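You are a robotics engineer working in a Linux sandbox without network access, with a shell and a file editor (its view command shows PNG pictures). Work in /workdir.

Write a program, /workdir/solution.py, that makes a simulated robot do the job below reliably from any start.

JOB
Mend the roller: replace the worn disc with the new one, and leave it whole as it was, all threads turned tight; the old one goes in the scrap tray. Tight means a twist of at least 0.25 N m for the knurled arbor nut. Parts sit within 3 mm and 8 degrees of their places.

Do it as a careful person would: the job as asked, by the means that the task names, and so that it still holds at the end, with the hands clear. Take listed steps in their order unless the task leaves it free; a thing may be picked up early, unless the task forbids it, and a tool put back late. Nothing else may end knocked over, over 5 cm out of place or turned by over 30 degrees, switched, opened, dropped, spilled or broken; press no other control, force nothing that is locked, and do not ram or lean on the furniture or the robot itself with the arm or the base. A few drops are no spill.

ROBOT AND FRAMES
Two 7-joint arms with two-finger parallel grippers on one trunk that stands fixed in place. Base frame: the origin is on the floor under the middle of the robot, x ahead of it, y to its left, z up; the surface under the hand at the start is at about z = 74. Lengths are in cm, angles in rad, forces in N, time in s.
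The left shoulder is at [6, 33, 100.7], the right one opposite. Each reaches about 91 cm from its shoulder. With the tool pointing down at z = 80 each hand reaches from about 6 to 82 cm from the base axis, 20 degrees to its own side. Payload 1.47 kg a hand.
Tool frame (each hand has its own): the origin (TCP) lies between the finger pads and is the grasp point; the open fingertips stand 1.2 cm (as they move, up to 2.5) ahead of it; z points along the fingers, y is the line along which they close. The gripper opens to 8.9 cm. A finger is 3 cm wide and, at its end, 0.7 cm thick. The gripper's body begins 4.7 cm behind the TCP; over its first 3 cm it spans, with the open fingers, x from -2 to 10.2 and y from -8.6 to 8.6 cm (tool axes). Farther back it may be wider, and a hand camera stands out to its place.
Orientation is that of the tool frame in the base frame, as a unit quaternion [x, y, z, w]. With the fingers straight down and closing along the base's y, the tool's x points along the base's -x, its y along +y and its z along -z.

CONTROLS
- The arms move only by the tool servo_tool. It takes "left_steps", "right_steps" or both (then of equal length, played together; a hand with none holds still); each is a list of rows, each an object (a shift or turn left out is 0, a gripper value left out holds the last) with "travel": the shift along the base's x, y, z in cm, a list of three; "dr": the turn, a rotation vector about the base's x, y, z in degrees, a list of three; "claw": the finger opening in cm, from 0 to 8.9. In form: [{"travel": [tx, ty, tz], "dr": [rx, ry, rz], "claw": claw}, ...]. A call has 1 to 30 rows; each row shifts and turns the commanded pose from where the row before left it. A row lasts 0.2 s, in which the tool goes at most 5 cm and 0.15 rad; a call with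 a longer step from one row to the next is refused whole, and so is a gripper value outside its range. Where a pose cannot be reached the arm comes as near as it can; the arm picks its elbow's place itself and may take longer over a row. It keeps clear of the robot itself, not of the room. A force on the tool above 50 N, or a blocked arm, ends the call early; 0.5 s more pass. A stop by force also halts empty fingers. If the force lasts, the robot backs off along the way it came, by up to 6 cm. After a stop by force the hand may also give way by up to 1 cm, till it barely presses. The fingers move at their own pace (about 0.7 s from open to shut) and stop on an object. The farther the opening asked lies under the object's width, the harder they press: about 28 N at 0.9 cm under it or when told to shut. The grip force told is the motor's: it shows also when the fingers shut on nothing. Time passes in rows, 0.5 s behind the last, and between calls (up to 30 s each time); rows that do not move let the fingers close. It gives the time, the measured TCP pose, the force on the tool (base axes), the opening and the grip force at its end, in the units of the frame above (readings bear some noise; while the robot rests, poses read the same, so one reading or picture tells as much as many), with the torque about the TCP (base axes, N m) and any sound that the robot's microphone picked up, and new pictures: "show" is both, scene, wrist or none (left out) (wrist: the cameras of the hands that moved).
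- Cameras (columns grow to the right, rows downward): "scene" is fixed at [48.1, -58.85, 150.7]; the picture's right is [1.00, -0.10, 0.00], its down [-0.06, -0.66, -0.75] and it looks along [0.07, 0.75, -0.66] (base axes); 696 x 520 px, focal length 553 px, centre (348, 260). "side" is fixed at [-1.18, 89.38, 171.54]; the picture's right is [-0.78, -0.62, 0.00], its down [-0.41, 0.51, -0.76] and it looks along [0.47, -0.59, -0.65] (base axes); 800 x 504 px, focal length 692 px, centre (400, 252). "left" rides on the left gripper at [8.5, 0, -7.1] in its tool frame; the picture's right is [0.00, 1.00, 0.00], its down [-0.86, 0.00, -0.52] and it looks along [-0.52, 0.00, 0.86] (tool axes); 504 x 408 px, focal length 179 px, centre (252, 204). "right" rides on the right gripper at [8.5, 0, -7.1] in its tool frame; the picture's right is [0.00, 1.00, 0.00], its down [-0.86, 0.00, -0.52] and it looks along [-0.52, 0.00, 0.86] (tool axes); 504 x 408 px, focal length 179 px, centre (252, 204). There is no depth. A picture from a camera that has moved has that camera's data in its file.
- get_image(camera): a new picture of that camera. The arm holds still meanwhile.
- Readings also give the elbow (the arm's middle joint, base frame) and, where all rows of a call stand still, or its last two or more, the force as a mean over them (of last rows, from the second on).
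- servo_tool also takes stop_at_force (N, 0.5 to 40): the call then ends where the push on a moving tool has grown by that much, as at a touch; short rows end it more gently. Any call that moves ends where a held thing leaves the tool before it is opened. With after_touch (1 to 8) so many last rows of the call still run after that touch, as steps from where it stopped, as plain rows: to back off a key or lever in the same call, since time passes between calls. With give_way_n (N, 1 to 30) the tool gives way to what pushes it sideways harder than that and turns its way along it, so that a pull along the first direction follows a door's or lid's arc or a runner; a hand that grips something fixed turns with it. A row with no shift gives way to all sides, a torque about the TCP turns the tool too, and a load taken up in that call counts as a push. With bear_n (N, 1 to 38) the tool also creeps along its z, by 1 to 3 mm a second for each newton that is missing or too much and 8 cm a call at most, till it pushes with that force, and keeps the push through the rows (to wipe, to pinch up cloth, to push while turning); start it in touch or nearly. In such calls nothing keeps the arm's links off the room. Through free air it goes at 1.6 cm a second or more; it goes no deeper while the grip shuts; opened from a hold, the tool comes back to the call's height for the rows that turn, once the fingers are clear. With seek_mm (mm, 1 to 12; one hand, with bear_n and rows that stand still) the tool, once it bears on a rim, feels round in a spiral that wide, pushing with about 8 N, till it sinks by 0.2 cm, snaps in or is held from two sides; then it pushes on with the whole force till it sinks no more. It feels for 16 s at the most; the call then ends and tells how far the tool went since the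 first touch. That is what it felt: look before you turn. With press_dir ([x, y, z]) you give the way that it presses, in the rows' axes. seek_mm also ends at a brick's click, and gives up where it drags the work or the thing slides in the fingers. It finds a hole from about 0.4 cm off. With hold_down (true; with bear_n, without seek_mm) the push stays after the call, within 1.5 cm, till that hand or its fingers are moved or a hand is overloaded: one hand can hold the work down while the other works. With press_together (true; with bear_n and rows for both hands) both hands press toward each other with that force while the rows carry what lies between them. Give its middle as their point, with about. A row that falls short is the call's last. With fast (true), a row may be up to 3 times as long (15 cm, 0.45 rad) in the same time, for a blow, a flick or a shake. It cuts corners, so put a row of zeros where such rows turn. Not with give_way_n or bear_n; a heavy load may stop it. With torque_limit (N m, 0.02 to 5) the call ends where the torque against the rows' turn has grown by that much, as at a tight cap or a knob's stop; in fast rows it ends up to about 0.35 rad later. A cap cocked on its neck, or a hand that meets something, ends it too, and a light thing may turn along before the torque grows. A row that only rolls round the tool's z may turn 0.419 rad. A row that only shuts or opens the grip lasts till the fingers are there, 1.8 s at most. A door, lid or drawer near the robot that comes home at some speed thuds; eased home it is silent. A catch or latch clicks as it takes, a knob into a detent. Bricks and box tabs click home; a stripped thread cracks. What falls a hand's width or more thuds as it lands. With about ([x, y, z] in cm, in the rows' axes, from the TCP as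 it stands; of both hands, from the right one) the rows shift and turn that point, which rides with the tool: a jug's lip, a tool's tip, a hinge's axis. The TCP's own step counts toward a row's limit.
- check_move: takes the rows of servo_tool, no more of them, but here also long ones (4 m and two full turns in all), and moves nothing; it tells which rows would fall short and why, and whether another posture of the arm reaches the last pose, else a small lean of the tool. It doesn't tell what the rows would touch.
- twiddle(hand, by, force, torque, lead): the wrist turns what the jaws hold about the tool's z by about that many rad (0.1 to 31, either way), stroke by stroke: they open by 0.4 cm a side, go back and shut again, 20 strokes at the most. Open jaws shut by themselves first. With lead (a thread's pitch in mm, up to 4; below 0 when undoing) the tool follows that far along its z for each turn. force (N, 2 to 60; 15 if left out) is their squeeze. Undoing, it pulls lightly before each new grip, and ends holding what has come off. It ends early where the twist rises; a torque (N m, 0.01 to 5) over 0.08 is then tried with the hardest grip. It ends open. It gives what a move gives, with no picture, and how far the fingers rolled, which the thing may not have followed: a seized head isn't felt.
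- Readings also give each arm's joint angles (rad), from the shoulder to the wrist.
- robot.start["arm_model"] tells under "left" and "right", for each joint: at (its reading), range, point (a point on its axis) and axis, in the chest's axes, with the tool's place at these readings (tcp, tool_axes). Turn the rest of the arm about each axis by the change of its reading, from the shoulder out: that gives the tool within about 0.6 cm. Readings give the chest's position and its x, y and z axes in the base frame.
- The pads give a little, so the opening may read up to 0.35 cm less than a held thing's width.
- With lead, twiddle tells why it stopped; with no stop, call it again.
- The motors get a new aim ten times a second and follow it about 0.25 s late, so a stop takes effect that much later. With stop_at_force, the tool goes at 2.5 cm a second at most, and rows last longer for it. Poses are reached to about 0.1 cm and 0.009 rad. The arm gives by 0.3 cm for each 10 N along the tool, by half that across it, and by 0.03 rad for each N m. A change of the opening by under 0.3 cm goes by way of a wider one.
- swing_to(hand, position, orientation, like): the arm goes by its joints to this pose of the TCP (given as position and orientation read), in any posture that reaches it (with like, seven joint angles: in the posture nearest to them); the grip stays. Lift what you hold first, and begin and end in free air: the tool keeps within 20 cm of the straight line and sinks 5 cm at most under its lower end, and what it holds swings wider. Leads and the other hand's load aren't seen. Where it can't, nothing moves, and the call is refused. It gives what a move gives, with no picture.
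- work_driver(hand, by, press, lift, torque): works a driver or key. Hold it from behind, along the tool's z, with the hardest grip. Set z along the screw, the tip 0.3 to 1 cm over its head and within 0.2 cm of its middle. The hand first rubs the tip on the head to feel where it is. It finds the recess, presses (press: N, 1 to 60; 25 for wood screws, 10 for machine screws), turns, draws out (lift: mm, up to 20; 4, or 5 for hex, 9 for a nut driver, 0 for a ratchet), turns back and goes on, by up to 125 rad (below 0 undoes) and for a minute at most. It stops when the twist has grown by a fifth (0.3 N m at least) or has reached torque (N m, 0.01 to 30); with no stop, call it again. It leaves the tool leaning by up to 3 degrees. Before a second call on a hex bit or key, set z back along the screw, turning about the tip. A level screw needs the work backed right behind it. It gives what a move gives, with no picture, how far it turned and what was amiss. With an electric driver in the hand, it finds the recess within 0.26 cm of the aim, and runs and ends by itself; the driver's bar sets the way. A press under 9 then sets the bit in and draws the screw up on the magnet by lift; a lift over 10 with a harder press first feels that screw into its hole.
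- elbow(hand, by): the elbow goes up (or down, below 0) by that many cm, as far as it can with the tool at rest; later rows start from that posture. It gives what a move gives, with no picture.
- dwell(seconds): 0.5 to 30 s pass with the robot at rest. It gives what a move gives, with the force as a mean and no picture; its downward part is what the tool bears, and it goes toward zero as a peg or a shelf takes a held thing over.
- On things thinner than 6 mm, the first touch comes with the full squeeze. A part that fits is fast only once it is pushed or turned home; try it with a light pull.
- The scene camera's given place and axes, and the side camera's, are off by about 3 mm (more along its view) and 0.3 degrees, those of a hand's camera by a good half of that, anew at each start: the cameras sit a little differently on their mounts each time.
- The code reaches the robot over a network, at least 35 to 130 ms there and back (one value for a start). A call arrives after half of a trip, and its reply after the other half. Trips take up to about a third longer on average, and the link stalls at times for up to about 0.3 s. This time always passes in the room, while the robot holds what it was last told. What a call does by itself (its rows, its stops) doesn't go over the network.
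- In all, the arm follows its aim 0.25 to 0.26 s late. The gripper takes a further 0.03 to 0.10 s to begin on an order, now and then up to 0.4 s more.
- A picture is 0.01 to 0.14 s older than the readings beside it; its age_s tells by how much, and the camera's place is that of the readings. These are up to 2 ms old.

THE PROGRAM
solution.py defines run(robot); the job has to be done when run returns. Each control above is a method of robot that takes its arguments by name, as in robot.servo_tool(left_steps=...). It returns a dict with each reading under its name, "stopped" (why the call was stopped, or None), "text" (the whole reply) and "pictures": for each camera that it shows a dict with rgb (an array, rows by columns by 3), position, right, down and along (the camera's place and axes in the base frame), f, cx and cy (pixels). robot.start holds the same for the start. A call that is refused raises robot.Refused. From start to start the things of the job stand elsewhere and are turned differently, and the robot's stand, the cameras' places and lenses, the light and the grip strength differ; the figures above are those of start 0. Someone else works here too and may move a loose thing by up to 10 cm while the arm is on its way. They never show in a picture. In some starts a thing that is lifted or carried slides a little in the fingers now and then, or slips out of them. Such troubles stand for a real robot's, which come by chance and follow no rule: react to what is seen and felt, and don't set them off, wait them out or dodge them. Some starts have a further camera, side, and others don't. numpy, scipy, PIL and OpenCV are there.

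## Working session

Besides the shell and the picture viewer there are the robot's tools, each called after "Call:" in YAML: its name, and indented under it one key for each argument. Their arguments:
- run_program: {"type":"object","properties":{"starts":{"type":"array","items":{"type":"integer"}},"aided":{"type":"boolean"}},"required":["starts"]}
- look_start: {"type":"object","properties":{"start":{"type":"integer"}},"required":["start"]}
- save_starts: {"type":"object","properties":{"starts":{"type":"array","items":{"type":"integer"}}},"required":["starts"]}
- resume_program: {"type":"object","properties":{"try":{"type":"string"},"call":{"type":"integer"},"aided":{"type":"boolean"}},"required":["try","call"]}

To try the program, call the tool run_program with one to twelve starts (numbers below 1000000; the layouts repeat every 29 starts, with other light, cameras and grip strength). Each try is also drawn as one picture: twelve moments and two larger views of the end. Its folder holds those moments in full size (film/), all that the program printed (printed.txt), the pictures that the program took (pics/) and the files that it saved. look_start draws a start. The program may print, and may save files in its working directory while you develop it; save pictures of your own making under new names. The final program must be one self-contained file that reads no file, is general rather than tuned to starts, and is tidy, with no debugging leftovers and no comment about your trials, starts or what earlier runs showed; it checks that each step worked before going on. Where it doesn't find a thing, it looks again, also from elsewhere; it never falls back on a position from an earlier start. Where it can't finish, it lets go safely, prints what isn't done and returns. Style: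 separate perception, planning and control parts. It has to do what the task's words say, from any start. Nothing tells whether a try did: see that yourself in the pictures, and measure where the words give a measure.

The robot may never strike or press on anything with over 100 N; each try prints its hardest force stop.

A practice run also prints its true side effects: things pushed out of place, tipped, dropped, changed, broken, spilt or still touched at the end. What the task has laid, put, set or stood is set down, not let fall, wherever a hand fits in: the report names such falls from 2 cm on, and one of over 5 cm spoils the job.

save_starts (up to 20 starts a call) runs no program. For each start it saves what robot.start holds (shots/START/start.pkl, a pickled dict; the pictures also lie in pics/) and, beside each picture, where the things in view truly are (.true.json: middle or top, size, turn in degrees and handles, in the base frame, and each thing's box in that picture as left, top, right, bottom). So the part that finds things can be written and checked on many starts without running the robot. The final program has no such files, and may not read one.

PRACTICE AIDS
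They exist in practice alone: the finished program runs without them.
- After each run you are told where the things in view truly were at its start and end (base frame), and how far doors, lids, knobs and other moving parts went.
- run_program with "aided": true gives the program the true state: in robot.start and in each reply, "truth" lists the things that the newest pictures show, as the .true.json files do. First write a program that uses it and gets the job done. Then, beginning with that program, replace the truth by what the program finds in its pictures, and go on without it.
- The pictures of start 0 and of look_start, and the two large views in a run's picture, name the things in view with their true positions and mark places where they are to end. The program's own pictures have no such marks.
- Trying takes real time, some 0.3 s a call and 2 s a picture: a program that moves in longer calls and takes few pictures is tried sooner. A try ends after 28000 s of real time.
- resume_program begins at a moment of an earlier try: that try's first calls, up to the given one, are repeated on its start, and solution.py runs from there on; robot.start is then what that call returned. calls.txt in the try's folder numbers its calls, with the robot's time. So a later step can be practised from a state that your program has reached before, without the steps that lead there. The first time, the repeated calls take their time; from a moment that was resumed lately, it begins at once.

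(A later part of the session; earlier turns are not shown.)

```bash
cd /workdir; cat src/b_perception.py
```

```text
# ------------------------------------------------------------------------------ perception

@dataclass
class View:
    """A picture with its camera's pose. For a hand's camera, the last three tell what hides things."""
    picture: dict
    camera: Pose
    balance: np.ndarray
    tool: Pose = None
    gap: float = 0.0
    load_radius: float = 0.0

    @property
    def origin(self):
        return self.camera.p

    @cached_property
    def image(self):
        return cv2.GaussianBlur(np.asarray(self.picture["rgb"], np.float32), (0, 0), 0.5)

    @cached_property
    def colours(self):
        """Brightness, log(red / green) and log(blue / green), all as against the bench."""
        rgb = (cv2.GaussianBlur(self.image, (0, 0), 0.8) + 8) / self.balance
        red, green, blue = np.moveaxis(np.log(rgb), 2, 0)
        return np.dstack([rgb.mean(axis=2), red - green, blue - green]).astype(np.float32)

    @cached_property
    def edges(self):
        return edge_field(self.image)

    def project(self, points):
        local = (points - self.origin) @ self.camera.R
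        centre = np.array([self.picture["cx"], self.picture["cy"]]) - 0.5
        return centre + self.picture["f"] * local[..., :2] / np.maximum(local[..., 2:], 1e-3)

    def sees(self, points):
        """Whether the points lie in the picture and are not behind the hand."""
        pixels = self.project(points)
        rows, columns = self.image.shape[:2]
        seen = np.all((pixels > 2) & (pixels < [columns - 3, rows - 3]), axis=-1)
        if self.tool is None:
            return seen
        to_tool = self.tool.inverse()
        eye = to_tool.apply(self.origin)
        rays = to_tool.apply(points) - eye
        seen &= pixels[..., 1] < 0.8 * rows
        seen &= length(eye[:2] + rays[..., :2] * (2.7 - eye[2]) / np.maximum(rays[..., 2:], 1e-6)) >= self.load_radius
        for x in (1.6, 0.8, 0.0, -0.8, -1.6):
            way = (x - eye[0]) / np.minimum(rays[..., 0], -1e-6)
            side, ahead = np.abs(eye[1] + way * rays[..., 1]) - self.gap / 2, eye[2] + way * rays[..., 2]
            width = np.interp(ahead, [-5.0, -2.0, 0.0, 2.5], [6.0, 3.5, 1.6, 1.0])
            seen &= ~((way < 1) & (ahead < finger_reach(self.gap) + 0.1) & (side > -0.08) & (side < width))
        return seen

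    def colour_at(self, points):
        return sample(self.colours, self.project(points))


def camera_pose(picture):
    axes = np.column_stack([picture["right"], picture["down"], picture["along"]])
    return Pose(Rotation.from_matrix(axes).as_matrix(), np.array(picture["position"], float))


def sample(image, pixels):
    grid = pixels.reshape(len(pixels), -1, 2).astype(np.float32)
    values = cv2.remap(image, grid, None, cv2.INTER_LINEAR, borderMode=cv2.BORDER_REPLICATE)
    return values.reshape(pixels.shape[:-1] + image.shape[2:])


def edge_field(image):
    """Each pixel's edge direction as a doubled angle, of length 1 for a clear edge and 0 for none."""
    scale = 1 / np.sqrt(cv2.GaussianBlur(image.mean(axis=2), (0, 0), 1.5) + 10)[..., None]
    dx, dy = (cv2.Scharr(image, cv2.CV_32F, *order) / 32 * scale for order in ((1, 0), (0, 1)))
    xx, yy, xy = (cv2.GaussianBlur((a * b).sum(axis=2), (0, 0), 0.6) for a, b in ((dx, dx), (dy, dy), (dx, dy)))
    return np.dstack([xx - yy, 2 * xy]) / (xx + yy + 0.4)[..., None]


def doubled(normals):
    x, y = normals[..., 0], normals[..., 1]
    return np.stack([x * x - y * y, 2 * x * y], axis=-1)


def is_red(colour):
    return (colour[..., 1] > 0.55) & (colour[..., 2] > -0.45)


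def is_blue(colour):
    return colour[..., 2] - colour[..., 1] > 0.5


def is_brass(colour):
    warmth = colour[..., 1] - colour[..., 2]
    return (warmth > 0.33) & (colour[..., 2] < -0.2) & (colour[..., 1] < 0.5)


def is_bench(colour):
    return (np.abs(colour[..., 1:]).max(axis=-1) < 0.14) & (colour[..., 0] > 0.6) & (colour[..., 0] < 1.6)


class BenchMap:
    """A grid on the bench, on which the colours of several views are laid together."""
    CELL = 0.5

    def __init__(self, z):
        self.z = z
        self.corner = np.array([15.0, -75.0])
        cells = np.stack(np.meshgrid(np.arange(170), np.arange(300), indexing="ij"), axis=-1)
        self.xy = self.corner + cells * self.CELL

    def points(self, height):
        return np.dstack([self.xy, np.full(self.xy.shape[:2], self.z + height)])

    def marks(self, view, test, height):
        points = self.points(height)
        return test(view.colour_at(points)) & view.sees(points)

    def footprint(self, views, test, heights):
        """Votes for a prism of this colour: for it where all its heights match, against where bench shows."""
        votes = np.zeros(self.xy.shape[:2], np.float32)
        for view in views:
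            votes += np.all([self.marks(view, test, height) for height in heights], axis=0)
            votes -= np.any([self.marks(view, is_bench, height) for height in heights], axis=0)
        return votes

    def mean_over(self, votes, shape, reach):
        """The mean of the votes over a shape laid round each cell."""
        steps = np.arange(-reach, reach + 0.1, self.CELL)
        kernel = shape(*np.meshgrid(steps, steps, indexing="ij")).astype(np.float32)
        return cv2.filter2D(votes, -1, kernel / kernel.sum())

    def ring_mean(self, votes, inner, outer):
        return self.mean_over(votes, lambda x, y: (np.hypot(x, y) >= inner) & (np.hypot(x, y) <= outer), np.ceil(outer))

    def best(self, score):
        index = np.unravel_index(np.argmax(score), score.shape)
        return self.xy[index], score[index]

    def value(self, grid, xy):
        cells = np.moveaxis((xy - self.corner) / self.CELL, -1, 0)
        return ndimage.map_coordinates(grid, cells, order=1, mode="nearest")


def bench_colour(picture):
    """The bench's colour in a picture of the whole work place."""
    view = View(picture, camera_pose(picture), np.ones(3))
    points = BenchMap(BENCH_Z).points(0.0)[40:120:2, 70:230:2]
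    rgb = sample(view.image, view.project(points))[view.sees(points)]
    grey = rgb[(np.ptp(rgb, axis=1) < 0.3 * rgb.max(axis=1)) & (rgb.mean(axis=1) > 40) & (rgb.mean(axis=1) < 150)]
    return (np.median(grey, axis=0) if len(grey) > 20 else np.full(3, 80.0)) + 8


def find_roller(grid, views):
    """The place of the brass stack that stands on a blue plate, or None."""
    stack = grid.ring_mean(grid.footprint(views, is_brass, (5.5, 8.5, 14.0)), 0.0, 4.0)
    blue = sum(grid.marks(view, is_blue, 1.0).astype(np.float32) for view in views)
    plate = grid.ring_mean(blue, 4.0, 6.0)
    xy, score = grid.best(np.minimum(stack, 2 * plate) + 0.3 * (stack + plate))
    return xy if score > 0.6 else None


def find_spare(grid, views, roller):
    """The place of the brass disc that lies on the bench, or None."""
    votes = grid.footprint(views, is_brass, (1.0,))
    score = np.minimum(grid.ring_mean(votes, 2.5, 4.5), -grid.ring_mean(votes, 5.5, 7.0))
    xy, score = grid.best(np.where(length(grid.xy - roller) > 10, score, -9))
    return xy if score > 0.45 else None


def find_tray(grid, views):
    """The pose of the red square tray's floor, or None."""
    votes = grid.footprint(views, is_red, (0.3, TRAY_HEIGHT - 0.3))
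    found = []
    for turn in np.arange(0, np.pi / 2, 0.07):
        def size(x, y, c=np.cos(turn), s=np.sin(turn)):
            return 2 * np.maximum(np.abs(c * x + s * y), np.abs(c * y - s * x))
        inside = grid.mean_over(votes, lambda x, y: size(x, y) <= TRAY_SIDE, 14)
        around = grid.mean_over(votes, lambda x, y: np.abs(size(x, y) - TRAY_SIDE - 1.5) < 1.5, 14)
        found.append(grid.best(np.where(inside > 0.25, inside - 0.4 * around, -9)) + (turn,))
    xy, score, turn = max(found, key=lambda entry: entry[1])
    return Pose.level([*xy, grid.z + TRAY_FLOOR], turn) if score > 0.3 else None


def open_bench(grid, views, things):
    """For each cell, the distance to the bench's edge or to what stands on it, but for the given (xy, radius)."""
    clear = np.any([grid.marks(view, is_bench, 0.0) for view in views if view.tool is not None], axis=0)
    clear |= sum(grid.marks(view, is_bench, 0.0).astype(int) for view in views) >= 2
    for xy, radius in things:
        clear |= length(grid.xy - xy) < radius
    clear = ndimage.binary_opening(clear, iterations=3)
    clear = ~ndimage.binary_opening(~clear, iterations=2)
    return ndimage.distance_transform_edt(np.pad(clear, 1))[1:-1, 1:-1] * grid.CELL


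def rim_outline(radius, z):
    points = circle(radius, 48, z)
    return points, circle(1.0, 48)


def bore_outline(kind, z):
    """Points on the bore's edge, and the directions that lead from the part's face over that edge."""
    if not kind.hexagonal:
        return circle(STUD_RADIUS + CHAMFER, 24, z), -circle(1.0, 24)
    normals = np.repeat(circle(1.0, 6) @ spin(SIXTH / 2 * UP).T, 6, axis=0)
    along = np.tile(np.linspace(-0.38, 0.38, 6), 6)[:, None] * np.cross(UP, normals)
    return BORE_APOTHEM * normals + along + z * UP, -normals


RIM, BORE, LOWER = range(3)


def visible_outline(view, kind, pose):
    """The part's edges that the camera can see: points, their directions outward and their groups."""
    pieces = [(RIM, rim_outline(kind.radius - CHAMFER, 0.0)), (BORE, bore_outline(kind, 0.0))]
    if kind.wall < kind.height:
        pieces.append((LOWER, rim_outline(2.6, -kind.wall)))
    else:
        pieces.append((LOWER, rim_outline(kind.radius, CHAMFER - kind.wall)))
    points = np.vstack([piece[0] for _, piece in pieces])
    outward = np.vstack([piece[1] for _, piece in pieces])
    groups = np.concatenate([np.full(len(piece[0]), group) for group, piece in pieces])
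    rays = pose.inverse().apply(view.origin) - points
    seen = view.sees(pose.apply(points))
    for rise in (0.3, 0.65, 1.0):
        passing = points - rise * rays * points[:, 2:] / rays[:, 2:]
        seen &= (groups != LOWER) | (length(passing[:, :2]) > kind.radius + 0.15 * rise)
    points, outward = pose.apply(points), outward @ pose.R.T
    return points[seen], outward[seen], groups[seen]


def image_normals(view, points, outward, axis):
    pixels = view.project(points)
    along = view.project(points + 0.01 * np.cross(axis, outward)) - pixels
    normals = np.column_stack([along[:, 1], -along[:, 0]]) / length(along)[:, None]
    sign = np.sign(np.sum(normals * (view.project(points + 0.01 * outward) - pixels), axis=1))
    return pixels, normals * sign[:, None]


def nearest_edges(view, pixels, normals, reach):
    """The offset along each normal to the best edge within reach (in pixels), and its weight."""
    step = 0.25
    offsets = np.arange(-reach - 3 * step, reach + 3.5 * step, step)
    line = pixels[:, None] + offsets[None, :, None] * normals[:, None]
    across = (normals[:, ::-1] * [1, -1])[:, None]
    profile = sum(sample(view.image, line + shift * across) for shift in (-1.0, 0.0, 1.0)) / 3
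    slope = ndimage.gaussian_filter1d(profile, 0.45 / step, axis=1, order=1, mode="nearest") / step
    contrast = length(slope) / np.sqrt(profile.mean(axis=(1, 2)) + 10)[:, None]
    before, middle, after = contrast[:, 2:-4], contrast[:, 3:-3], contrast[:, 4:-2]
    clarity = middle ** 2 / (middle ** 2 + 0.6)
    merit = (middle >= before) * (middle > after) * np.sqrt(middle) * np.exp(-(offsets[3:-3] / reach) ** 2)
    best = np.arange(len(pixels)), merit.argmax(axis=1)
    bend = np.minimum(before[best] - 2 * middle[best] + after[best], -1e-9)
    refined = offsets[3:-3][best[1]] + step * np.clip((before[best] - after[best]) / (2 * bend), -1, 1)
    return refined, clarity[best] * (merit[best] > 0)


@dataclass(frozen=True)
class Sighting:
    pose: Pose
    support: float      # near 1 if the picture shows all the edges, near 0 for chance


def fit_part(view, kind, start, height_sd, tilt_sd):
    """Moves the part's outline from `start` onto the picture's edges; the sd's hold it to the start's plane."""
    pose = start
    firmness = 0.25 / np.array([3.0, 3.0, height_sd, tilt_sd, tilt_sd, 1.0, 0.15])
    for reach in (3.0, 2.5, 2.0, 1.5, 1.25, 1.25):
        points, outward, groups = visible_outline(view, kind, pose)
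        if len(points) < 20:
            return Sighting(pose, 0.0)
        pixels, normals = image_normals(view, points, outward, pose.R[:, 2])
        offsets, weights = nearest_edges(view, pixels, normals, reach)
        weights *= np.array([1.0, 1.5, 0.4])[groups]
        slopes = np.column_stack([np.sum((view.project(points + 0.01 * axis) - pixels) * normals, axis=1) / 0.01
                                  for axis in np.eye(3)])
        jacobian = np.column_stack([slopes, np.cross(points - pose.p, slopes), groups != LOWER])
        drift = np.concatenate([pose.p - start.p, spin_vector(pose.R @ start.R.T), [0.0]])
        step = np.zeros(7)
        for _ in range(4):
            trust = 0.3 * weights / (1 + ((offsets - jacobian @ step) / (0.3 * reach)) ** 2)
            step = np.linalg.solve(jacobian.T @ (trust[:, None] * jacobian) + np.diag(firmness ** 2),
                                   jacobian.T @ (trust * offsets) - firmness ** 2 * drift)
        pose = Pose(spin(step[3:6]) @ pose.R, pose.p + step[:3])
    return Sighting(pose, edge_support(view, kind, pose))


def edge_support(view, kind, pose):
    points, outward, groups = visible_outline(view, kind, pose)
    if len(points) < 20:
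        return 0.0
    pixels, normals = image_normals(view, points, outward, pose.R[:, 2])
    match = np.sum(sample(view.edges, pixels) * doubled(normals), axis=1)
    rim, bore, lower = (match[groups == group].sum() / max(np.sum(groups == group), least)
                        for group, least in ((RIM, 28), (BORE, 14), (LOWER, 8)))
    return 0.3 * (rim + bore) + 0.25 * min(rim, bore) + 0.15 * lower


def ring_colours(view, pose, radius, z):
    points = pose.apply(circle(radius, 36, z))
    return view.colour_at(points)[view.sees(points)]


def share(marks):
    return marks.mean() if len(marks) else 0.0


def has_red_hub(view, pose):
    hub = np.vstack([ring_colours(view, pose, 1.55, 0.0), ring_colours(view, pose, 2.25, -1.0)])
    return share(hub[:, 1] > 0.3) > 0.35


def has_colour(view, kind, pose):
    """Whether the part's face, and what lies round it, have the colours of its kind."""
    face, brush = ring_colours(view, pose, kind.radius - 0.45, 0.0), ring_colours(view, pose, 3.4, -1.1)
    blueness = face[:, 2] - face[:, 1]
    if kind is SPACER:
        return share(blueness > 0.05) > 0.3
    if kind is WORN:
        return has_red_hub(view, pose) and share(is_red(brush)) < 0.5
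    if share(blueness > 0.25) > 0.3 or share(face[:, 1] > 0.3) > 0.3:
        return False
    return share(is_brass(brush)) > 0.35 if kind is DISC else share(is_brass(face)) < 0.3


def outline_peaks(view, kind, plane, reach, count):
    """Poses in the given plane, up to `reach` from its origin, where the rim and the bore may lie."""
    cell = np.clip(length(plane.p - view.origin) / view.picture["f"], 0.07, 0.14)
    half = int(kind.radius / cell) + 2
    steps = np.arange(-int(reach / cell) - half, int(reach / cell) + half + 1) * cell
    flat = np.dstack([*np.meshgrid(steps, steps), np.zeros((len(steps), len(steps)))])
    points = plane.apply(flat)
    edges = edge_field(sample(view.image, view.project(points))) * view.sees(points)[..., None]

    def response(outline, outward):
        kernel = np.zeros((2 * half + 1, 2 * half + 1, 2), np.float32)
        columns, rows = (np.round(outline[:, :2] / cell).astype(int) + half).T
        np.add.at(kernel, (rows, columns), doubled(outward) / len(outline))
        return sum(cv2.filter2D(edges[..., i], -1, kernel[..., i]) for i in range(2))

    turns = np.arange(6) * SIXTH / 6 if kind.hexagonal else np.zeros(1)
    outline, outward = bore_outline(kind, 0.0)
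    bores = np.array([response(outline @ spin(turn * UP).T, outward @ spin(turn * UP).T) for turn in turns])
    score = response(*rim_outline(kind.radius - CHAMFER, 0.0)) + bores.max(axis=0)
    score = np.where(length(flat) <= reach, cv2.GaussianBlur(score, (0, 0), 0.7), 0.0)
    peaks = np.argwhere((score == ndimage.maximum_filter(score, int(0.5 / cell) | 1)) & (score > 0.3))
    peaks = sorted(map(tuple, peaks), key=lambda peak: -score[peak])[:count]
    return [plane @ Pose.level(flat[peak], turns[bores[:, peak[0], peak[1]].argmax()]) for peak in peaks]


def find_part(view, kind, plane, reach, height_sd=0.03, tilt_sd=0.005, coloured=True, allowed=lambda pose: True):
    """The best sighting of such a part with its top face about in the given plane, or None."""
    starts = outline_peaks(view, kind, plane, reach, 4 if reach < 4 else 12)
    found = [fit_part(view, kind, start, height_sd, tilt_sd) for start in starts if allowed(start)]
    found = [seen for seen in found if seen.support > 0.42 and (not coloured or has_colour(view, kind, seen.pose))]
    return max(found, key=lambda seen: seen.support, default=None)


def calibrate(views, top):
    """The camera's pose in the tool frame and the nut's place, from views all round that nut; or None."""
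    told = views[0].tool.inverse() @ views[0].camera

    def eye(values):
        return told @ Pose(spin(values[3:6]), values[:3])

    def nut(values):
        return np.append(values[6:], top[2])

    def corrected(view, values):
        return replace(view, camera=view.tool @ eye(values))

    def misfit(values):
        errors = [corrected(view, values).project(nut(values)) - pixel for view, pixel in sights]
        return np.concatenate([*errors, 0.4 * values[:6] / [0.2, 0.2, 0.3, 0.004, 0.004, 0.004]])

    values = np.concatenate([np.zeros(6), top[:2]])
    for reach, height_sd in ((1.8, 0.4), (0.5, 0.15)):
        found = [(view, find_part(corrected(view, values), NUT, Pose.level(nut(values)), reach, height_sd))
                 for view in views]
        sights = [(view, corrected(view, values).project(seen.pose.p)) for view, seen in found if seen]
        if len(sights) < 4:
            return None
        values = optimize.least_squares(misfit, values, loss="soft_l1", f_scale=0.7).x
    return (eye(values), nut(values)) if np.median(np.abs(misfit(values)[:-6])) < 1.0 else None


def find_held(view, kind, grip):
    """The held part's pose in the tool frame, given where it sat before; or None if it is not seen."""
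    before = view.tool @ grip
    free = find_part(view, kind, before, 1.5, height_sd=0.4, tilt_sd=0.1, coloured=False)
    if free is None:
        return None
    firm = fit_part(view, kind, before, 0.01, 0.003)
    lean = length(np.cross(free.pose.R[:, 2], before.R[:, 2]))
    unmoved = length(firm.pose.p - before.p) < 0.08 and lean < 0.04 and firm.support > free.support - 0.08
    seen = Pose(firm.pose.R, (firm.pose.p + before.p) / 2) if unmoved else free.pose
    return view.tool.inverse() @ seen
```

```bash
cd /workdir; cat src/c_planning.py src/d_control.py
```

```text
# -------------------------------------------------------------------------------- planning

SHOULDERS = {"left": np.array([6.0, 33.0, 100.7]), "right": np.array([6.0, -33.0, 100.7])}
ARM_SPAN, WRIST_OUT, WRIST_UP = 64.75, 7.6, 24.7    # shoulder to wrist; wrist to TCP with the fingers down
HOVER = 9.0             # the TCP's height over the bench at which a held part clears the tray
OPEN = 8.9
ON_ARBOR, IN_HAND, ON_BENCH, LOST = "on the arbor", "in the hand", "on the bench", "lost"


def hand_pose(position, heading):
    """Fingers straight down, with the camera's side toward `heading`."""
    return Pose(spin(heading * UP) @ np.diag([1.0, -1.0, -1.0]), np.array(position, float))


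def bearing(side, position):
    """The direction from the shoulder; as a heading, it leaves the wrist in the middle of its range."""
    return np.arctan2(position[1] - SHOULDERS[side][1], position[0] - SHOULDERS[side][0])


def reach_left(side, xy, z):
    """How much farther out than this the hand could go at that height."""
    rise = z + WRIST_UP - SHOULDERS[side][2]
    return np.sqrt(ARM_SPAN ** 2 - rise ** 2) + WRIST_OUT - length(xy[..., :2] - SHOULDERS[side][:2])


def within_reach(side, pose):
    """The pose, drawn toward the shoulder as far as the arm's length makes it necessary."""
    inward = -spin(bearing(side, pose.p) * UP)[:, 0]
    return pose.shifted(inward * max(-reach_left(side, pose.p, pose.p[2]), 0.0))


def rest_pose(side):
    position = [30.0, np.sign(SHOULDERS[side][1]) * 38.0, BENCH_Z + 38.0]
    return hand_pose(position, bearing(side, position))


def survey_poses():
    """Poses high over the bench from which the hands' cameras look across it."""
    for x, y in ((42.0, 12.0), (52.0, 35.0)):
        for side in SHOULDERS:
            position = [x, np.sign(SHOULDERS[side][1]) * y, BENCH_Z + 38.0]
            for offset in (2.2, -2.2):
                yield side, hand_pose(position, bearing(side, position) + offset)


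def grip_height(kind, top):
    """The TCP's height for gripping a part whose top face is at `top`."""
    return top - kind.grip_depth + finger_reach(2 * kind.radius)


@dataclass(eq=False)
class Part:
    kind: Kind
    pose: Pose          # where it was last seen or put
    where: str
    seat: float = None  # the height of its top face in the whole roller


@dataclass
class Layout:
    """What is known of the work place, and where the hands may go in it."""
    arbor: np.ndarray           # the stud's end
    tray: Pose
    parts: list
    grid: BenchMap
    open_map: np.ndarray = None
    blocked: list = field(default_factory=list)
    axis_places: list = field(default_factory=list)
    hexagon_turns: list = field(default_factory=list)

    @property
    def bench(self):
        return self.arbor[2] - ARBOR_HEIGHT

    def nearest_side(self, xy):
        return max(SHOULDERS, key=lambda side: reach_left(side, xy, self.bench))

    def reaches(self, side, xy):
        return reach_left(side, xy, self.bench + HOVER) > 0.7

    @property
    def travel_height(self):
        """The TCP's height at which a held part passes over the stud."""
        heights = self.arbor[2] + np.arange(4.4, 6.05, 0.1)
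        reached = reach_left(self.nearest_side(self.arbor), self.arbor, heights) > 0.05
        return heights[reached].max(initial=heights[0])

    def note_axis(self, pose):
        """Takes in the pose that a part had on the arbor."""
        self.axis_places.append(pose.p[:2])
        self.arbor = np.append(np.median(self.axis_places, axis=0), self.arbor[2])

    @property
    def hexagon_turn(self):
        turns = np.array(self.hexagon_turns)
        middle = min(turns, key=lambda turn: np.abs(wrap(turns - turn, SIXTH)).sum())
        return middle + np.median(wrap(turns - middle, SIXTH))

    def obstacles(self, but):
        """Upright cylinders (x, y, radius, top) for all but the given part."""
        stack = min([part.seat - part.kind.height for part in self.parts if part.seat and part.where != ON_ARBOR],
                    default=self.arbor[2])
        things = [(*self.arbor[:2], PLATE_RADIUS, self.bench + PLATE_HEIGHT),
                  (*self.arbor[:2], DISC.extent + 0.3, stack), (*self.arbor[:2], 1.3, self.arbor[2])]
        things += [(*part.pose.p[:2], part.kind.extent, part.pose.p[2])
                   for part in self.parts if part.where == ON_BENCH and part is not but]
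        rim = circle(1.0, 32)
        rim = self.tray.apply(rim * TRAY_SIDE / 2 / np.abs(rim).max(axis=1, keepdims=True))
        things += [(*xy, 0.6, self.bench + TRAY_HEIGHT) for xy in rim[:, :2]]
        things += [(*xy, 3.0, self.bench + TRAY_HEIGHT) for xy in self.blocked]
        return np.array(things)

    def clearance(self, hand, gap, but):
        """The least room between the boxes round the hand and the things that stand as high as they are."""
        things = self.obstacles(but)
        x, y, _ = hand.inverse().apply(things[:, :3]).T
        least = np.inf
        for back, front, half_width, underside in ((-1.5, 1.5, gap / 2 + 1.2, -2.5), (-2.0, 2.0, gap / 2 + 4.0, 0.5),
                                                   (-2.5, 10.5, 8.6, 4.5), (-7.5, 10.5, 8.6, 9.0)):
            outside = np.column_stack([np.maximum(back - x, x - front), np.abs(y) - half_width])
            room = length(np.maximum(outside, 0.0)) + np.minimum(outside.max(axis=1), 0.0) - things[:, 2]
            least = room[things[:, 3] > hand.p[2] + underside].min(initial=least)
        return least

    def bench_hand(self, side, position, gap, part, attempt=0):
        """The hand's pose at this position that leaves it the most room; later attempts favour other headings."""
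        outline = np.array([[10.5, 6, 0], [10.5, -6, 0], [0, 8.6, 0], [0, -8.6, 0], [-4, 0, 0]])
        favoured = (0.0, 1.3, -1.3, 2.2, -2.2)[attempt % 5]

        def merit(offset):
            hand = hand_pose(position, bearing(side, position) + offset)
            unknown = np.minimum(self.grid.value(self.open_map, hand.apply(outline)[:, :2]), 2.0).mean()
            return min(self.clearance(hand, gap, part), 3.0) + 1.5 * unknown - 0.4 * abs(offset - favoured)

        return hand_pose(position, bearing(side, position) + max(np.linspace(-2.3, 2.3, 23), key=merit))

    def arbor_hand(self, z, offset=0.0):
        return hand_pose([*self.arbor[:2], z], bearing(self.nearest_side(self.arbor), self.arbor) + offset)

    def threading_hand(self, kind, grip, top, twist):
        """The hand's pose that brings the held part, level and in line with the arbor, to the height `top`."""
        turn = (self.arbor_hand(top) @ grip).turn
        if kind.hexagonal:
            turn += wrap(self.hexagon_turn - turn, SIXTH)
        return Pose.level([*self.arbor[:2], top], turn + twist) @ grip.inverse()

    def free_spot(self, sides, part):
        """A place on the bench near the roller, with room round it, that all these hands reach."""
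        xy = self.grid.xy
        things = self.obstacles(part)
        room = (length(xy[..., None, :] - things[:, :2]) - things[:, 2]).min(axis=-1)
        distance = length(xy - self.arbor[:2])
        usable = (room > 6.5) & (distance > 16.0) & (length(xy - self.tray.p[:2]) > TRAY_SIDE / 2)
        for side in sides:
            usable &= (reach_left(side, xy, self.bench + HOVER) > 3.0) & (length(xy - SHOULDERS[side][:2]) > 27.0)
        cost = distance + 1.5 * np.maximum(13.0 - self.open_map, 0.0) + 1.5 * np.maximum(10.0 - room, 0.0)
        cost += 1.5 * np.maximum(np.abs(xy[..., 0] - self.arbor[0] + 10.0) - 9.0, 0.0)
        cost += 100 * (self.open_map < part.kind.extent + 1.0)
        if not usable.any():
            raise Failure("there is no free place on the bench")
        return self.grid.best(np.where(usable, -cost, -np.inf))[0]

    def tray_spot(self, side):
        """The place nearest to the tray's middle at which this hand can lay a disc in it, or None."""
        inward = -spin(bearing(side, self.tray.p) * UP)[:, 0]
        shift = inward * max(0.8 - reach_left(side, self.tray.p, self.bench + HOVER), 0.0)
        return (self.tray.p + shift)[:2] if np.abs(shift @ self.tray.R).max() < 1.9 else None

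    def in_tray(self, part):
        offset = self.tray.inverse().apply(part.pose.p)
        return np.abs(offset[:2]).max() < TRAY_SIDE / 2 - 3.0 and offset[2] < TRAY_HEIGHT

    def search_poses(self, part):
        """Poses from which to look for a lost part: over its last place, then all round the roller."""
        ring = self.arbor[:2] + circle(17.0, 8)[:, :2]
        places = sorted(ring, key=lambda xy: length(xy - part.pose.p[:2]))
        for xy, offset in [(part.pose.p[:2], 1.5), (part.pose.p[:2], -1.5)] + [(xy, 0.0) for xy in places]:
            side = self.nearest_side(self.arbor)
            side = side if self.reaches(side, xy) else self.nearest_side(xy)
            pose = within_reach(side, hand_pose([*xy, self.travel_height], bearing(side, xy) + offset))
            if pose.p[0] < self.arbor[0] + 6.0 or self.grid.value(self.open_map, pose.p[None, :2])[0] > 4.0:
                yield side, pose

# --------------------------------------------------------------------------------- control

class Rig:
    """The robot, its newest readings and its fixed cameras."""

    def __init__(self, robot):
        self.robot, self.readings = robot, robot.start
        self.balances = {camera: bench_colour(picture) for camera, picture in robot.start["pictures"].items()}

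    def do(self, control, **arguments):
        try:
            self.readings = getattr(self.robot, control)(**arguments)
        except self.robot.Refused as refusal:
            raise Mishap(f"{control} was refused: {refusal}") from None
        return self.readings["stopped"] or ""

    def picture(self, camera):
        return self.robot.get_image(camera=camera)["pictures"][camera]

    def fixed_views(self, pictures=None):
        cameras = [camera for camera in self.balances if camera not in SHOULDERS]
        pictures = pictures or {camera: self.picture(camera) for camera in cameras}
        return [View(pictures[camera], camera_pose(pictures[camera]), self.balances[camera]) for camera in cameras]


class Arm:
    """One arm with its hand, its camera and the part that it holds."""

    def __init__(self, rig, side):
        self.rig, self.side = rig, side
        start = rig.robot.start
        model = start["arm_model"][side]
        self.wrist_sense = -np.sign(np.dot(model["axis"][-1], model["tool_axes"][2]))
        self.eye = self.pose.inverse() @ camera_pose(start["pictures"][side])
        self.load = None
        self.grip = None    # the load's pose in the tool frame

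    def reading(self, name):
        return np.array(self.rig.readings[f"{self.side}_{name}"], float)

    @property
    def pose(self):
        return Pose(Rotation.from_quat(self.reading("orientation")).as_matrix(), self.reading("position"))

    @property
    def gap(self):
        return float(self.reading("finger_gap"))

    @property
    def load_pose(self):
        return self.pose @ self.grip

    def view(self, picture):
        return View(picture, self.pose @ self.eye, self.rig.balances[self.side], self.pose, self.gap)

    def look(self):
        self.felt_force()
        return self.view(self.rig.picture(self.side))

    def felt_force(self):
        self.rig.do("dwell", seconds=0.5)
        self.check_load()
        return self.reading("force")

    def check_load(self):
        if self.load and self.gap < 2 * self.load.kind.radius - 0.7:
            part = self.let_go(LOST)
            raise Mishap(f"the {part.kind.name} slipped out of the fingers")

    def let_go(self, where):
        part, self.load = self.load, None
        part.pose, part.where = self.load_pose, where
        return part

    def play(self, rows, **options):
        """Runs the rows; tells whether they ran to their end."""
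        for first in range(0, len(rows), 30):
            stopped = self.rig.do("servo_tool", **{f"{self.side}_steps": rows[first:first + 30]}, **options)
            if self.load and "left the tool" in stopped:
                raise Mishap(f"the {self.let_go(LOST).kind.name} slipped out of the fingers")
            self.check_load()
            if stopped:
                return False
        return True

    def rows_to(self, goal, step, eased):
        """Rows from the measured pose to the goal, rolling the way that keeps the wrist in its range."""
        start = self.pose
        wrist = self.wrist_sense * self.reading("joint angles")[-1]
        swing = wrap(bearing(self.side, goal.p) - bearing(self.side, start.p))
        roll = wrap(wrist + goal.turn - start.turn - swing) - wrist + swing
        lean = spin_vector(spin(-roll * UP) @ goal.R @ start.R.T)
        least = max(length(goal.p - start.p) / step, (abs(roll) + length(lean)) / 0.14, 1.0)
        shares = np.linspace(0.0, 1.0, int(np.ceil(least * (1.5 if eased else 1.0))) + 1)
        if eased:
            shares = shares * shares * (3 - 2 * shares)
        turns = [spin(part * roll * UP) @ spin(part * lean) for part in shares]
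        return [{"travel": ((goal.p - start.p) * (after - before)).tolist(),
                 "dr": np.degrees(spin_vector(turned @ unturned.T)).tolist()}
                for before, after, unturned, turned in zip(shares, shares[1:], turns, turns[1:])]

    def move(self, goal, opening=None):
        """A move through free air."""
        rows = self.rows_to(goal, 3.0 if self.load else 4.5, eased=True)
        if opening is not None:
            rows[0]["claw"] = float(opening)
        if not self.play(rows) or length(self.pose.p - goal.p) > 1.2:
            raise Mishap(f"the {self.side} hand did not get to where it was sent")

    def approach(self, goal, step=0.5, guard=5.0):
        """A slow move that stops at a touch; tells whether it got there."""
        return self.play(self.rows_to(goal, step, eased=False), stop_at_force=guard)

    def lower_to(self, goal):
        if not self.approach(goal) or length(self.pose.p - goal.p) > 0.8:
            raise Mishap(f"the {self.side} hand met something on its way down")

    def settle(self, goal):
        for _ in range(2):
            if length((self.pose.p - goal.p)[:2]) > 0.08:
                self.approach(goal, step=0.05)

    def rise(self, by):
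        self.approach(self.pose.shifted(by * UP), guard=10.0)

    def feel_down(self, expected, beyond):
        """Lowers the hand past the expected pose till it touches; tells whether it did."""
        if self.pose.p[2] > expected.p[2] + 1.0 and not self.approach(expected.shifted(0.6 * UP), guard=4.0):
            self.rise(0.5)
        return not self.approach(expected.shifted(-beyond * UP), step=0.1, guard=4.0)

    def slide(self, by, step=0.3):
        """Moves a part along the arbor, easing off side loads; tells whether it went all the way."""
        goal, stops = self.pose.p[2] + by, 0
        while np.sign(by) * (goal - self.pose.p[2]) > 0.12 and stops < 3:
            side_load = self.reading("force")[:2]
            ease = np.clip(0.02 * side_load, -0.1, 0.1) * (length(side_load) > 1.5)
            height = self.pose.p[2]
            travel = np.append(ease, np.clip(goal - height, -2.0, 2.0))
            count = int(np.ceil(abs(travel[2]) / step))
            ended = self.play([{"travel": (travel / count).tolist()}] * count, stop_at_force=8.0)
            stops += not ended or abs(self.pose.p[2] - height) < 0.5 * abs(travel[2])
        return stops < 3

    def set_fingers(self, opening):
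        self.play([{"claw": float(opening)}])

    def take(self, part, pose):
        """Shuts the fingers on the part, which lies at that pose."""
        self.set_fingers(0.0)
        if abs(self.gap - 2 * part.kind.radius + 0.05) > 0.35:
            self.set_fingers(2 * part.kind.radius + 2.0)
            part.where = LOST
            raise Mishap(f"the fingers did not close on the {part.kind.name}")
        grip = self.pose.inverse() @ pose
        self.load, self.grip, part.where = part, Pose(grip.R, grip.p * [1, 0, 1]), IN_HAND

    def release(self, where):
        part = self.let_go(where)
        self.set_fingers(part.kind.opening)

    def twiddle(self, rise, torque):
        """Turns the nut up or down its thread by that height, or till it stops; tells if the torque was reached."""
        way, goal = -float(np.sign(rise)), self.pose.p[2] + rise
        for _ in range(4):
            by = way * np.clip(abs(goal - self.pose.p[2]) / PITCH * 2 * np.pi, 4.0, 31.0)
            stopped = self.rig.do("twiddle", hand=self.side, by=float(by), force=20, torque=torque,
                                  lead=way * 10 * PITCH)
            if stopped or way * (self.pose.p[2] - goal) < 0.1:
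                break
        return "torque" in stopped
```

```bash
cd /workdir; cat src/e_job.py
```

```text
# --------------------------------------------------------------------------------- the job

TIGHT = 0.5             # N m, twice what is asked
FEELER_GAP = 2.8        # the fingertips pass the hexagon and land on a part's face


class Job:
    def __init__(self, robot):
        self.rig = Rig(robot)
        self.arms = {side: Arm(self.rig, side) for side in SHOULDERS}
        self.layout = self.worker = None
        self.attempt = 0
        self.undone = ["the worn disc is not in the tray", "the new disc is not fitted"]

    def run(self):
        views = self.persist(self.survey)
        self.persist(self.measure_arbor, views)
        spare, = self.layout.parts
        self.undone.append("the roller is not whole and tight")
        waiting, worn = self.take_apart()
        self.persist(self.scrap, worn)
        self.undone.pop(0)
        spare.seat = worn.seat
        worn.seat = None
        self.persist(self.put_on, spare)
        self.undone.pop(0)
        for part in reversed(waiting):
            self.persist(self.put_on, part)
        self.undone.pop(0)

    def persist(self, step, *arguments):
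        """Runs a step, which goes on from wherever things are, again after each mishap."""
        for self.attempt in range(8):
            try:
                return step(*arguments)
            except Mishap as mishap:
                print(f"Trying again: {mishap}.")
        raise Failure(f"the step '{step.__name__.replace('_', ' ')}' failed again and again")

    def leave(self):
        """Sets down what a hand still holds and takes both hands clear."""
        for arm in self.arms.values():
            if arm.load:
                self.persist(self.set_aside, arm.load)
        for arm in self.arms.values():
            self.persist(self.rest, arm)

    # Moving about

    def rise(self, arm):
        if self.layout and arm.pose.p[2] < self.layout.travel_height - 0.3:
            arm.move(within_reach(arm.side, arm.pose.at_height(self.layout.travel_height)))

    def rest(self, arm):
        if length(arm.pose.p - rest_pose(arm.side).p) > 2.0:
            self.rise(arm)
            arm.move(rest_pose(arm.side))

    def travel(self, arm, goal, opening=None):
        """Up, across over the stud's height, and gently down to the goal."""
        for other in self.arms.values():
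            if other is not arm:
                self.rest(other)
        self.rise(arm)
        arm.move(within_reach(arm.side, goal.at_height(self.layout.travel_height)), opening)
        if goal.p[2] < self.layout.travel_height - 0.1:
            arm.lower_to(within_reach(arm.side, goal))

    def go_to_arbor(self, z, opening):
        """Brings the empty working hand onto the arbor's axis, at this height."""
        arm, goal = self.worker, self.layout.arbor_hand(z)
        if length(arm.pose.p[:2] - goal.p[:2]) > 0.5:
            self.travel(arm, goal.at_height(self.layout.travel_height), opening)
        if z > arm.pose.p[2]:
            arm.rise(z - arm.pose.p[2])
        if abs(wrap(goal.turn - arm.pose.turn)) > 0.1:
            arm.move(goal.at_height(arm.pose.p[2]))
        if abs(arm.gap - opening) > 0.3:
            arm.set_fingers(opening)
        if length(arm.pose.p - goal.p) > 0.2:
            arm.lower_to(goal)

    # Finding things

    def survey(self):
        """Finds the roller, the new disc and the tray, with more views if need be; returns the views."""
        pictures = self.rig.robot.start["pictures"]
        views = self.rig.fixed_views(pictures) + [arm.view(pictures[side]) for side, arm in self.arms.items()]
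        grid, vantages = BenchMap(BENCH_Z), survey_poses()
        while True:
            roller, tray = find_roller(grid, views), find_tray(grid, views)
            spare = None if roller is None else find_spare(grid, views, roller)
            if spare is not None and tray is not None:
                break
            side, pose = next(vantages, (None, None))
            if side is None:
                raise Failure("the roller, the new disc and the tray are not all to be seen")
            for arm in self.arms.values():
                self.rest(arm)
            self.arms[side].move(pose)
            views += [self.arms[side].look()] + self.rig.fixed_views()
        spare = Part(DISC, Pose.level([*spare, BENCH_Z + DISC.height]), ON_BENCH)
        self.layout = Layout(np.array([*roller, BENCH_Z + ARBOR_HEIGHT]), tray, [spare], grid)
        self.worker = self.arms[self.layout.nearest_side(roller)]
        return views

    def measure_arbor(self, views):
        """Feels the nut's height, then views the nut from all round to learn its place and the camera's."""
        arm, layout = self.worker, self.layout
        self.travel(arm, layout.arbor_hand(layout.travel_height, (0.0, 1.4, -1.4)[self.attempt % 3]), OPEN)
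        seen = find_part(arm.look(), NUT, Pose.level(layout.arbor), 4.5, height_sd=0.6)
        if seen is None:
            raise Mishap("the nut is not to be seen")
        layout.arbor = seen.pose.p
        top = self.feel_top(layout.arbor[2] + 0.5, 2.0)
        if top is None:
            raise Mishap("the nut is not to be felt")
        layout.arbor = np.append(layout.arbor[:2], top)
        self.go_to_arbor(top + 3.0, OPEN)
        around, found = [], None
        for offset in (-0.8, -2.2, 0.8, 2.2, 1.5, 0.0, -1.5):
            arm.move(layout.arbor_hand(top + 1.9, offset))
            around.append(arm.look())
            found = len(around) >= 4 and calibrate(around, layout.arbor)
            if found:
                break
        if not found:
            raise Mishap("the views of the nut do not agree")
        arm.eye, layout.arbor = found
        layout.note_axis(Pose.level(layout.arbor))
        layout.grid = BenchMap(layout.bench)
        layout.tray = layout.tray.at_height(layout.bench + TRAY_FLOOR)
        spare, = layout.parts
        spare.pose = spare.pose.at_height(layout.bench + DISC.height)
        known = [(layout.arbor[:2], PLATE_RADIUS + 2), (spare.pose.p[:2], DISC.extent + 2), (layout.tray.p[:2], 14.0)]
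        layout.open_map = open_bench(layout.grid, views + around, known)

    def feel_top(self, expected, beyond):
        """The height of the uppermost face on the arbor, by touch; None if it is lower than `beyond` allows."""
        arm, reach = self.worker, finger_reach(FEELER_GAP)
        start = max(expected + reach + 0.8, min(arm.pose.p[2], self.layout.travel_height))
        if length(arm.pose.p[:2] - self.layout.arbor[:2]) > 0.5:
            start = self.layout.travel_height
        self.go_to_arbor(start, FEELER_GAP)
        if not arm.feel_down(self.layout.arbor_hand(expected + reach), beyond):
            return None
        top = arm.pose.p[2] - reach
        arm.rise(0.6)
        return top

    def sight(self, view, part, reach):
        """Looks for a part that lies on the bench or in the tray, and notes its pose; tells whether it is seen."""
        layout = self.layout
        others = [other.pose.p[:2] for other in layout.parts if other is not part and other.where == ON_BENCH]

        def allowed(pose):
            return np.all(length(np.array(others + [layout.arbor[:2]]) - pose.p[:2]) > 3.5)

        for floor in (layout.bench, layout.tray.p[2]):
            plane = Pose.level([*part.pose.p[:2], floor + part.kind.height])
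            seen = find_part(view, part.kind, plane, reach, allowed=allowed)
            if seen and (floor > layout.bench) == (np.abs(layout.tray.inverse().apply(seen.pose.p)[:2]).max() < 7.0):
                part.pose, part.where = seen.pose, ON_BENCH
                return True
        return False

    def search(self, part):
        """Finds a lost part again, on the arbor by touch or on the bench by sight."""
        for arm in self.arms.values():
            self.rise(arm)
        over_arbor = length(part.pose.p[:2] - self.layout.arbor[:2]) < 1.0
        if over_arbor and self.felt_on_arbor(part):
            return
        for side, pose in self.layout.search_poses(part):
            self.travel(self.arms[side], pose, OPEN)
            if self.sight(self.arms[side].look(), part, 35.0):
                return
        if over_arbor or not self.felt_on_arbor(part):
            raise Failure(f"the {part.kind.name} is nowhere to be seen")

    def felt_on_arbor(self, part):
        top = None if part.seat is None else self.feel_top(part.seat, 0.55)
        if top is not None:
            part.pose, part.where = Pose.level([*self.layout.arbor[:2], top]), ON_ARBOR
        return top is not None

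    # Taking apart

    def take_apart(self):
        """Clears the arbor down to the worn disc; returns the parts that wait on the bench, and that disc."""
        waiting, top = [], self.layout.arbor[2]
        for kind in (NUT, FLANGE, DISC, SPACER, DISC):
            part = Part(kind, Pose.level([*self.layout.arbor[:2], top]), ON_ARBOR, seat=top)
            self.layout.parts.append(part)
            if kind is DISC and self.persist(self.is_worn, part):
                part.kind = WORN
                return waiting, part
            self.persist(self.set_aside, part)
            waiting.append(part)
            top -= kind.height
        raise Failure("no worn disc is within reach of the fingers")

    def is_worn(self, part):
        self.go_to_arbor(part.seat + 4.5, part.kind.opening)
        return has_red_hub(self.worker.look(), part.pose)

    def set_aside(self, part):
        if part.where == LOST:
            self.search(part)
        if part.where == ON_ARBOR:
            self.take_off(part)
        for arm in self.arms.values():
            if arm.load is part:
                self.put_down(arm, self.layout.free_spot([arm.side], part), self.layout.bench)

    def grip_on_arbor(self, part):
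        height = grip_height(part.kind, part.pose.p[2])
        self.go_to_arbor(height, part.kind.opening)
        self.worker.settle(self.layout.arbor_hand(height))
        self.worker.take(part, part.pose)

    def take_off(self, part):
        """Draws the uppermost part off the arbor, and learns from it how the arbor stands."""
        arm, layout, kind = self.worker, self.layout, part.kind
        if kind is NUT:
            self.unscrew(part)
        else:
            self.grip_on_arbor(part)
        gripped, nominal = arm.pose, arm.grip
        if not arm.slide(layout.arbor[2] + 0.4 + kind.height - (gripped @ nominal).p[2]):
            arm.slide(gripped.p[2] - arm.pose.p[2])
            arm.release(LOST)
            raise Mishap(f"the {kind.name} sticks on the arbor")
        view = arm.look()
        firm = find_part(view, kind, view.tool @ nominal, 0.6, coloured=False)
        if firm and length(firm.pose.p - (view.tool @ nominal).p) < 0.2:
            arm.grip = view.tool.inverse() @ firm.pose
        held = find_held(view, kind, arm.grip)
        if held is None:
            return
        if kind.hexagonal and (view.tool @ held).tilt < 0.05:
            layout.hexagon_turns.append((gripped @ held).turn)
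            if length(held.p - nominal.p) < 0.2:
                layout.note_axis(gripped @ held)
        arm.grip = held

    def unscrew(self, nut):
        """Turns the nut out till a light pull lifts it; ends holding it."""
        arm = self.worker
        for _ in range(5):
            thread_left = nut.seat + THREAD_START - nut.pose.p[2]
            if thread_left < 0.2:
                self.grip_on_arbor(nut)
                if arm.approach(arm.pose.shifted(0.6 * UP), step=0.1, guard=8.0):
                    return
                arm.release(ON_ARBOR)
            self.go_to_arbor(grip_height(NUT, nut.pose.p[2] + 0.1), NUT.opening)
            grip = arm.pose.inverse() @ nut.pose
            arm.twiddle(max(thread_left, 0.0) + 0.25, torque=1.5)
            if arm.gap < 2 * NUT.radius + 0.3:
                arm.take(nut, arm.pose @ grip)
                return
            self.feel_nut(nut)
        raise Failure("the nut does not come off")

    def feel_nut(self, nut):
        tips = self.worker.pose.p[2] - finger_reach(2 * NUT.radius)
        top = self.feel_top(tips + NUT.grip_depth, 1.3)
        if top is None:
            nut.where = LOST
            raise Mishap("the nut is not on the stud")
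        nut.pose = nut.pose.at_height(top)

    # On the bench

    def pick(self, arm, part):
        """Takes a part from the bench, and looks at it again at each stage of the way down."""
        kind, layout = part.kind, self.layout
        opening = 2 * kind.radius + 2.0

        def grip_position():
            return np.append(part.pose.p[:2], grip_height(kind, part.pose.p[2]))

        hand = layout.bench_hand(arm.side, grip_position(), opening, part, self.attempt)
        self.travel(arm, hand.at_height(layout.bench + HOVER), opening)
        for above, tolerance in ((kind.grip_depth + 1.0, 2.0), (0.0, 0.8), (None, 0.5)):
            expected, view = part.pose.p, arm.look()
            if not (self.sight(view, part, 2.5) or self.sight(view, part, 13.0)):
                part.where = LOST
                raise Mishap(f"the {kind.name} is not where it was")
            if length(part.pose.p - expected) > tolerance:
                raise Mishap(f"the {kind.name} has been moved")
            hand = Pose(hand.R, grip_position())
            if above is not None:
                arm.lower_to(hand.shifted(above * UP))
        arm.settle(hand)
        arm.take(part, part.pose)
        view = arm.look()
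        seen = find_part(view, kind, Pose.level(part.pose.p), 1.0, coloured=False)
        if seen:
            arm.grip = view.tool.inverse() @ seen.pose

    def put_down(self, arm, xy, floor):
        """Sets the held part on a level floor, and lets go only once that bears it."""
        part, layout = arm.load, self.layout
        top = floor + part.kind.height
        hand = layout.bench_hand(arm.side, [*xy, grip_height(part.kind, top)], part.kind.opening, part)
        hand = Pose.level([*xy, top], (hand @ arm.grip).turn) @ arm.grip.inverse()
        if length(arm.pose.p[:2] - xy) > 1.0 or arm.pose.p[2] > layout.bench + HOVER + 0.5:
            self.travel(arm, hand.at_height(layout.bench + HOVER))
        else:
            arm.move(hand.at_height(arm.pose.p[2]))
        if not arm.feel_down(hand, 1.0):
            raise Mishap(f"nothing bears the {part.kind.name}")
        if arm.pose.p[2] > hand.p[2] + 0.85:
            layout.blocked.append(xy)
            raise Mishap(f"something is in the way under the {part.kind.name}")
        arm.release(ON_BENCH)
        part.pose = Pose.level([*part.pose.p[:2], top], part.pose.turn)
        arm.rise(part.kind.grip_depth + 0.7)

    def fetch(self, arm, part):
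        """Brings a loose part into this hand, by way of the other hand and the bench if need be."""
        other, = [other for other in self.arms.values() if other is not arm]
        if part.where == ON_BENCH and not self.layout.reaches(arm.side, part.pose.p):
            if not self.layout.reaches(other.side, part.pose.p):
                raise Failure(f"the {part.kind.name} lies out of reach")
            self.pick(other, part)
        if other.load is part:
            self.put_down(other, self.layout.free_spot(SHOULDERS, part), self.layout.bench)
        if arm.load is not part:
            self.pick(arm, part)

    def look_at_tray(self, arm):
        view = replace(arm.look(), load_radius=arm.load.kind.extent + 0.4 if arm.load else 0.0)
        grid = self.layout.grid
        tray = find_tray(grid, [view]) or find_tray(grid, [view] + self.rig.fixed_views())
        if tray is None:
            raise Mishap("the tray is not to be seen")
        self.layout.tray = tray
        return view

    def scrap(self, worn):
        layout = self.layout
        if worn.where == LOST:
            self.search(worn)
        if worn.where == ON_ARBOR:
            self.take_off(worn)
        if worn.where == ON_BENCH and layout.in_tray(worn):
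            return
        arm = self.worker
        if layout.tray_spot(arm.side) is None:
            arm = self.arms[layout.nearest_side(layout.tray.p)]
        self.fetch(arm, worn)
        for height in (HOVER + 7.0, HOVER):
            over = layout.bench_hand(arm.side, layout.tray.at_height(layout.bench + HOVER).p, 5.4, worn)
            over = within_reach(arm.side, over.at_height(layout.bench + height))
            if length(arm.pose.p[:2] - over.p[:2]) < 3.0 and arm.pose.p[2] < layout.travel_height - 2.0:
                arm.lower_to(Pose(arm.pose.R, over.p))
            else:
                self.travel(arm, over)
            self.look_at_tray(arm)
        spot = layout.tray_spot(arm.side)
        if spot is None:
            raise Mishap("the tray is out of this hand's reach")
        self.put_down(arm, spot, layout.tray.p[2])
        arm.move(within_reach(arm.side, arm.pose.at_height(layout.bench + HOVER + 3.0)), OPEN)
        if not self.sight(self.look_at_tray(arm), worn, 4.0):
            worn.where = LOST
        if worn.where == LOST or not layout.in_tray(worn):
            raise Mishap("the worn disc is not seen in the tray")

    # Putting together

    def put_on(self, part):
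        if part.where == LOST:
            self.search(part)
        if part.where == ON_ARBOR and not self.is_seated(part):
            self.take_off(part)
        if self.worker.load is part:
            self.set_aside(part)
        if part.where != ON_ARBOR:
            self.fetch(self.worker, part)
            self.thread_on(part)
        if not self.is_seated(part):
            raise Mishap(f"the {part.kind.name} is not down on its seat")
        if part.kind is NUT:
            self.tighten(part)

    @staticmethod
    def is_seated(part):
        return part.pose.p[2] < part.seat + (THREAD_START + 0.4 if part.kind is NUT else 0.25)

    def thread_on(self, part):
        """Leads the held part over the stud and down the arbor, lets go, and feels how high it stands."""
        arm, layout, kind = self.worker, self.layout, part.kind
        rest = part.seat + (0.0 if kind.hexagonal else THREAD_START)
        over_stud = layout.arbor[2] + kind.height + 0.5
        self.travel(arm, layout.threading_hand(kind, arm.grip, over_stud + 2.0, 0.0))
        for twist in (0.0, 0.0, 0.035, -0.035):
            self.check_grip(arm)
            if self.enter(part, rest, twist):
                break
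            arm.slide(over_stud - arm.load_pose.p[2])
        else:
            raise Mishap(f"the {kind.name} does not go onto the arbor")
        arm.approach(arm.pose.shifted((rest - 0.5 - arm.load_pose.p[2]) * UP), step=0.1, guard=6.0)
        arm.release(LOST)
        top = self.feel_top(max(part.pose.p[2], rest), max(part.pose.p[2] - rest, 0.0) + 0.55)
        if top is None:
            raise Mishap(f"the {kind.name} is not felt on the arbor")
        part.pose, part.where = Pose.level([*layout.arbor[:2], top]), ON_ARBOR

    @staticmethod
    def check_grip(arm):
        held = find_held(arm.look(), arm.load.kind, arm.grip)
        if held is None or (arm.pose @ held).tilt > 0.2 or held.p[2] > finger_reach(arm.gap) - 0.3:
            raise Mishap(f"the {arm.load.kind.name} does not sit well in the fingers")
        arm.grip = held

    def enter(self, part, rest, twist):
        """Lowers the held part onto the arbor to just over the height `rest`; tells whether it got there."""
        arm, layout, kind = self.worker, self.layout, part.kind
        mouth = layout.arbor[2] + kind.height - (STUD_LENGTH if kind.hexagonal else 0.0)

        def hand(top):
            return layout.threading_hand(kind, arm.grip, top, twist)

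        if not arm.approach(hand(mouth + 1.0), step=0.3, guard=4.0):
            return False
        if not arm.approach(hand(mouth + 0.2), step=0.1, guard=4.0):
            return False
        if arm.slide(max(mouth - 1.2, rest + 0.2) - arm.load_pose.p[2], step=0.08):
            arm.slide(min(rest + 0.4 - arm.load_pose.p[2], 0.0))
        return arm.load_pose.p[2] < rest + 0.55

    def tighten(self, nut):
        arm = self.worker
        for _ in range(4):
            self.go_to_arbor(grip_height(NUT, nut.pose.p[2] + 0.25), NUT.opening)
            tight = arm.twiddle(nut.seat - 0.35 - nut.pose.p[2], torque=TIGHT)
            self.feel_nut(nut)
            if tight and nut.pose.p[2] < nut.seat + 0.15:
                return
            if tight:
                self.take_off(nut)
                raise Mishap("the nut bound before it was down")
        raise Failure("the nut does not get tight")


def run(robot):
    job = Job(robot)
    try:
        job.run()
    except Failure as failure:
        print(f"Stopped: {failure}. Not done: {'; '.join(job.undone)}.")
    try:
        job.leave()
    except Failure as failure:
        print(f"The hands could not be cleared: {failure}.")
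    if not job.undone:
        print("The roller is mended and tight, and the worn disc is in the tray.")
```

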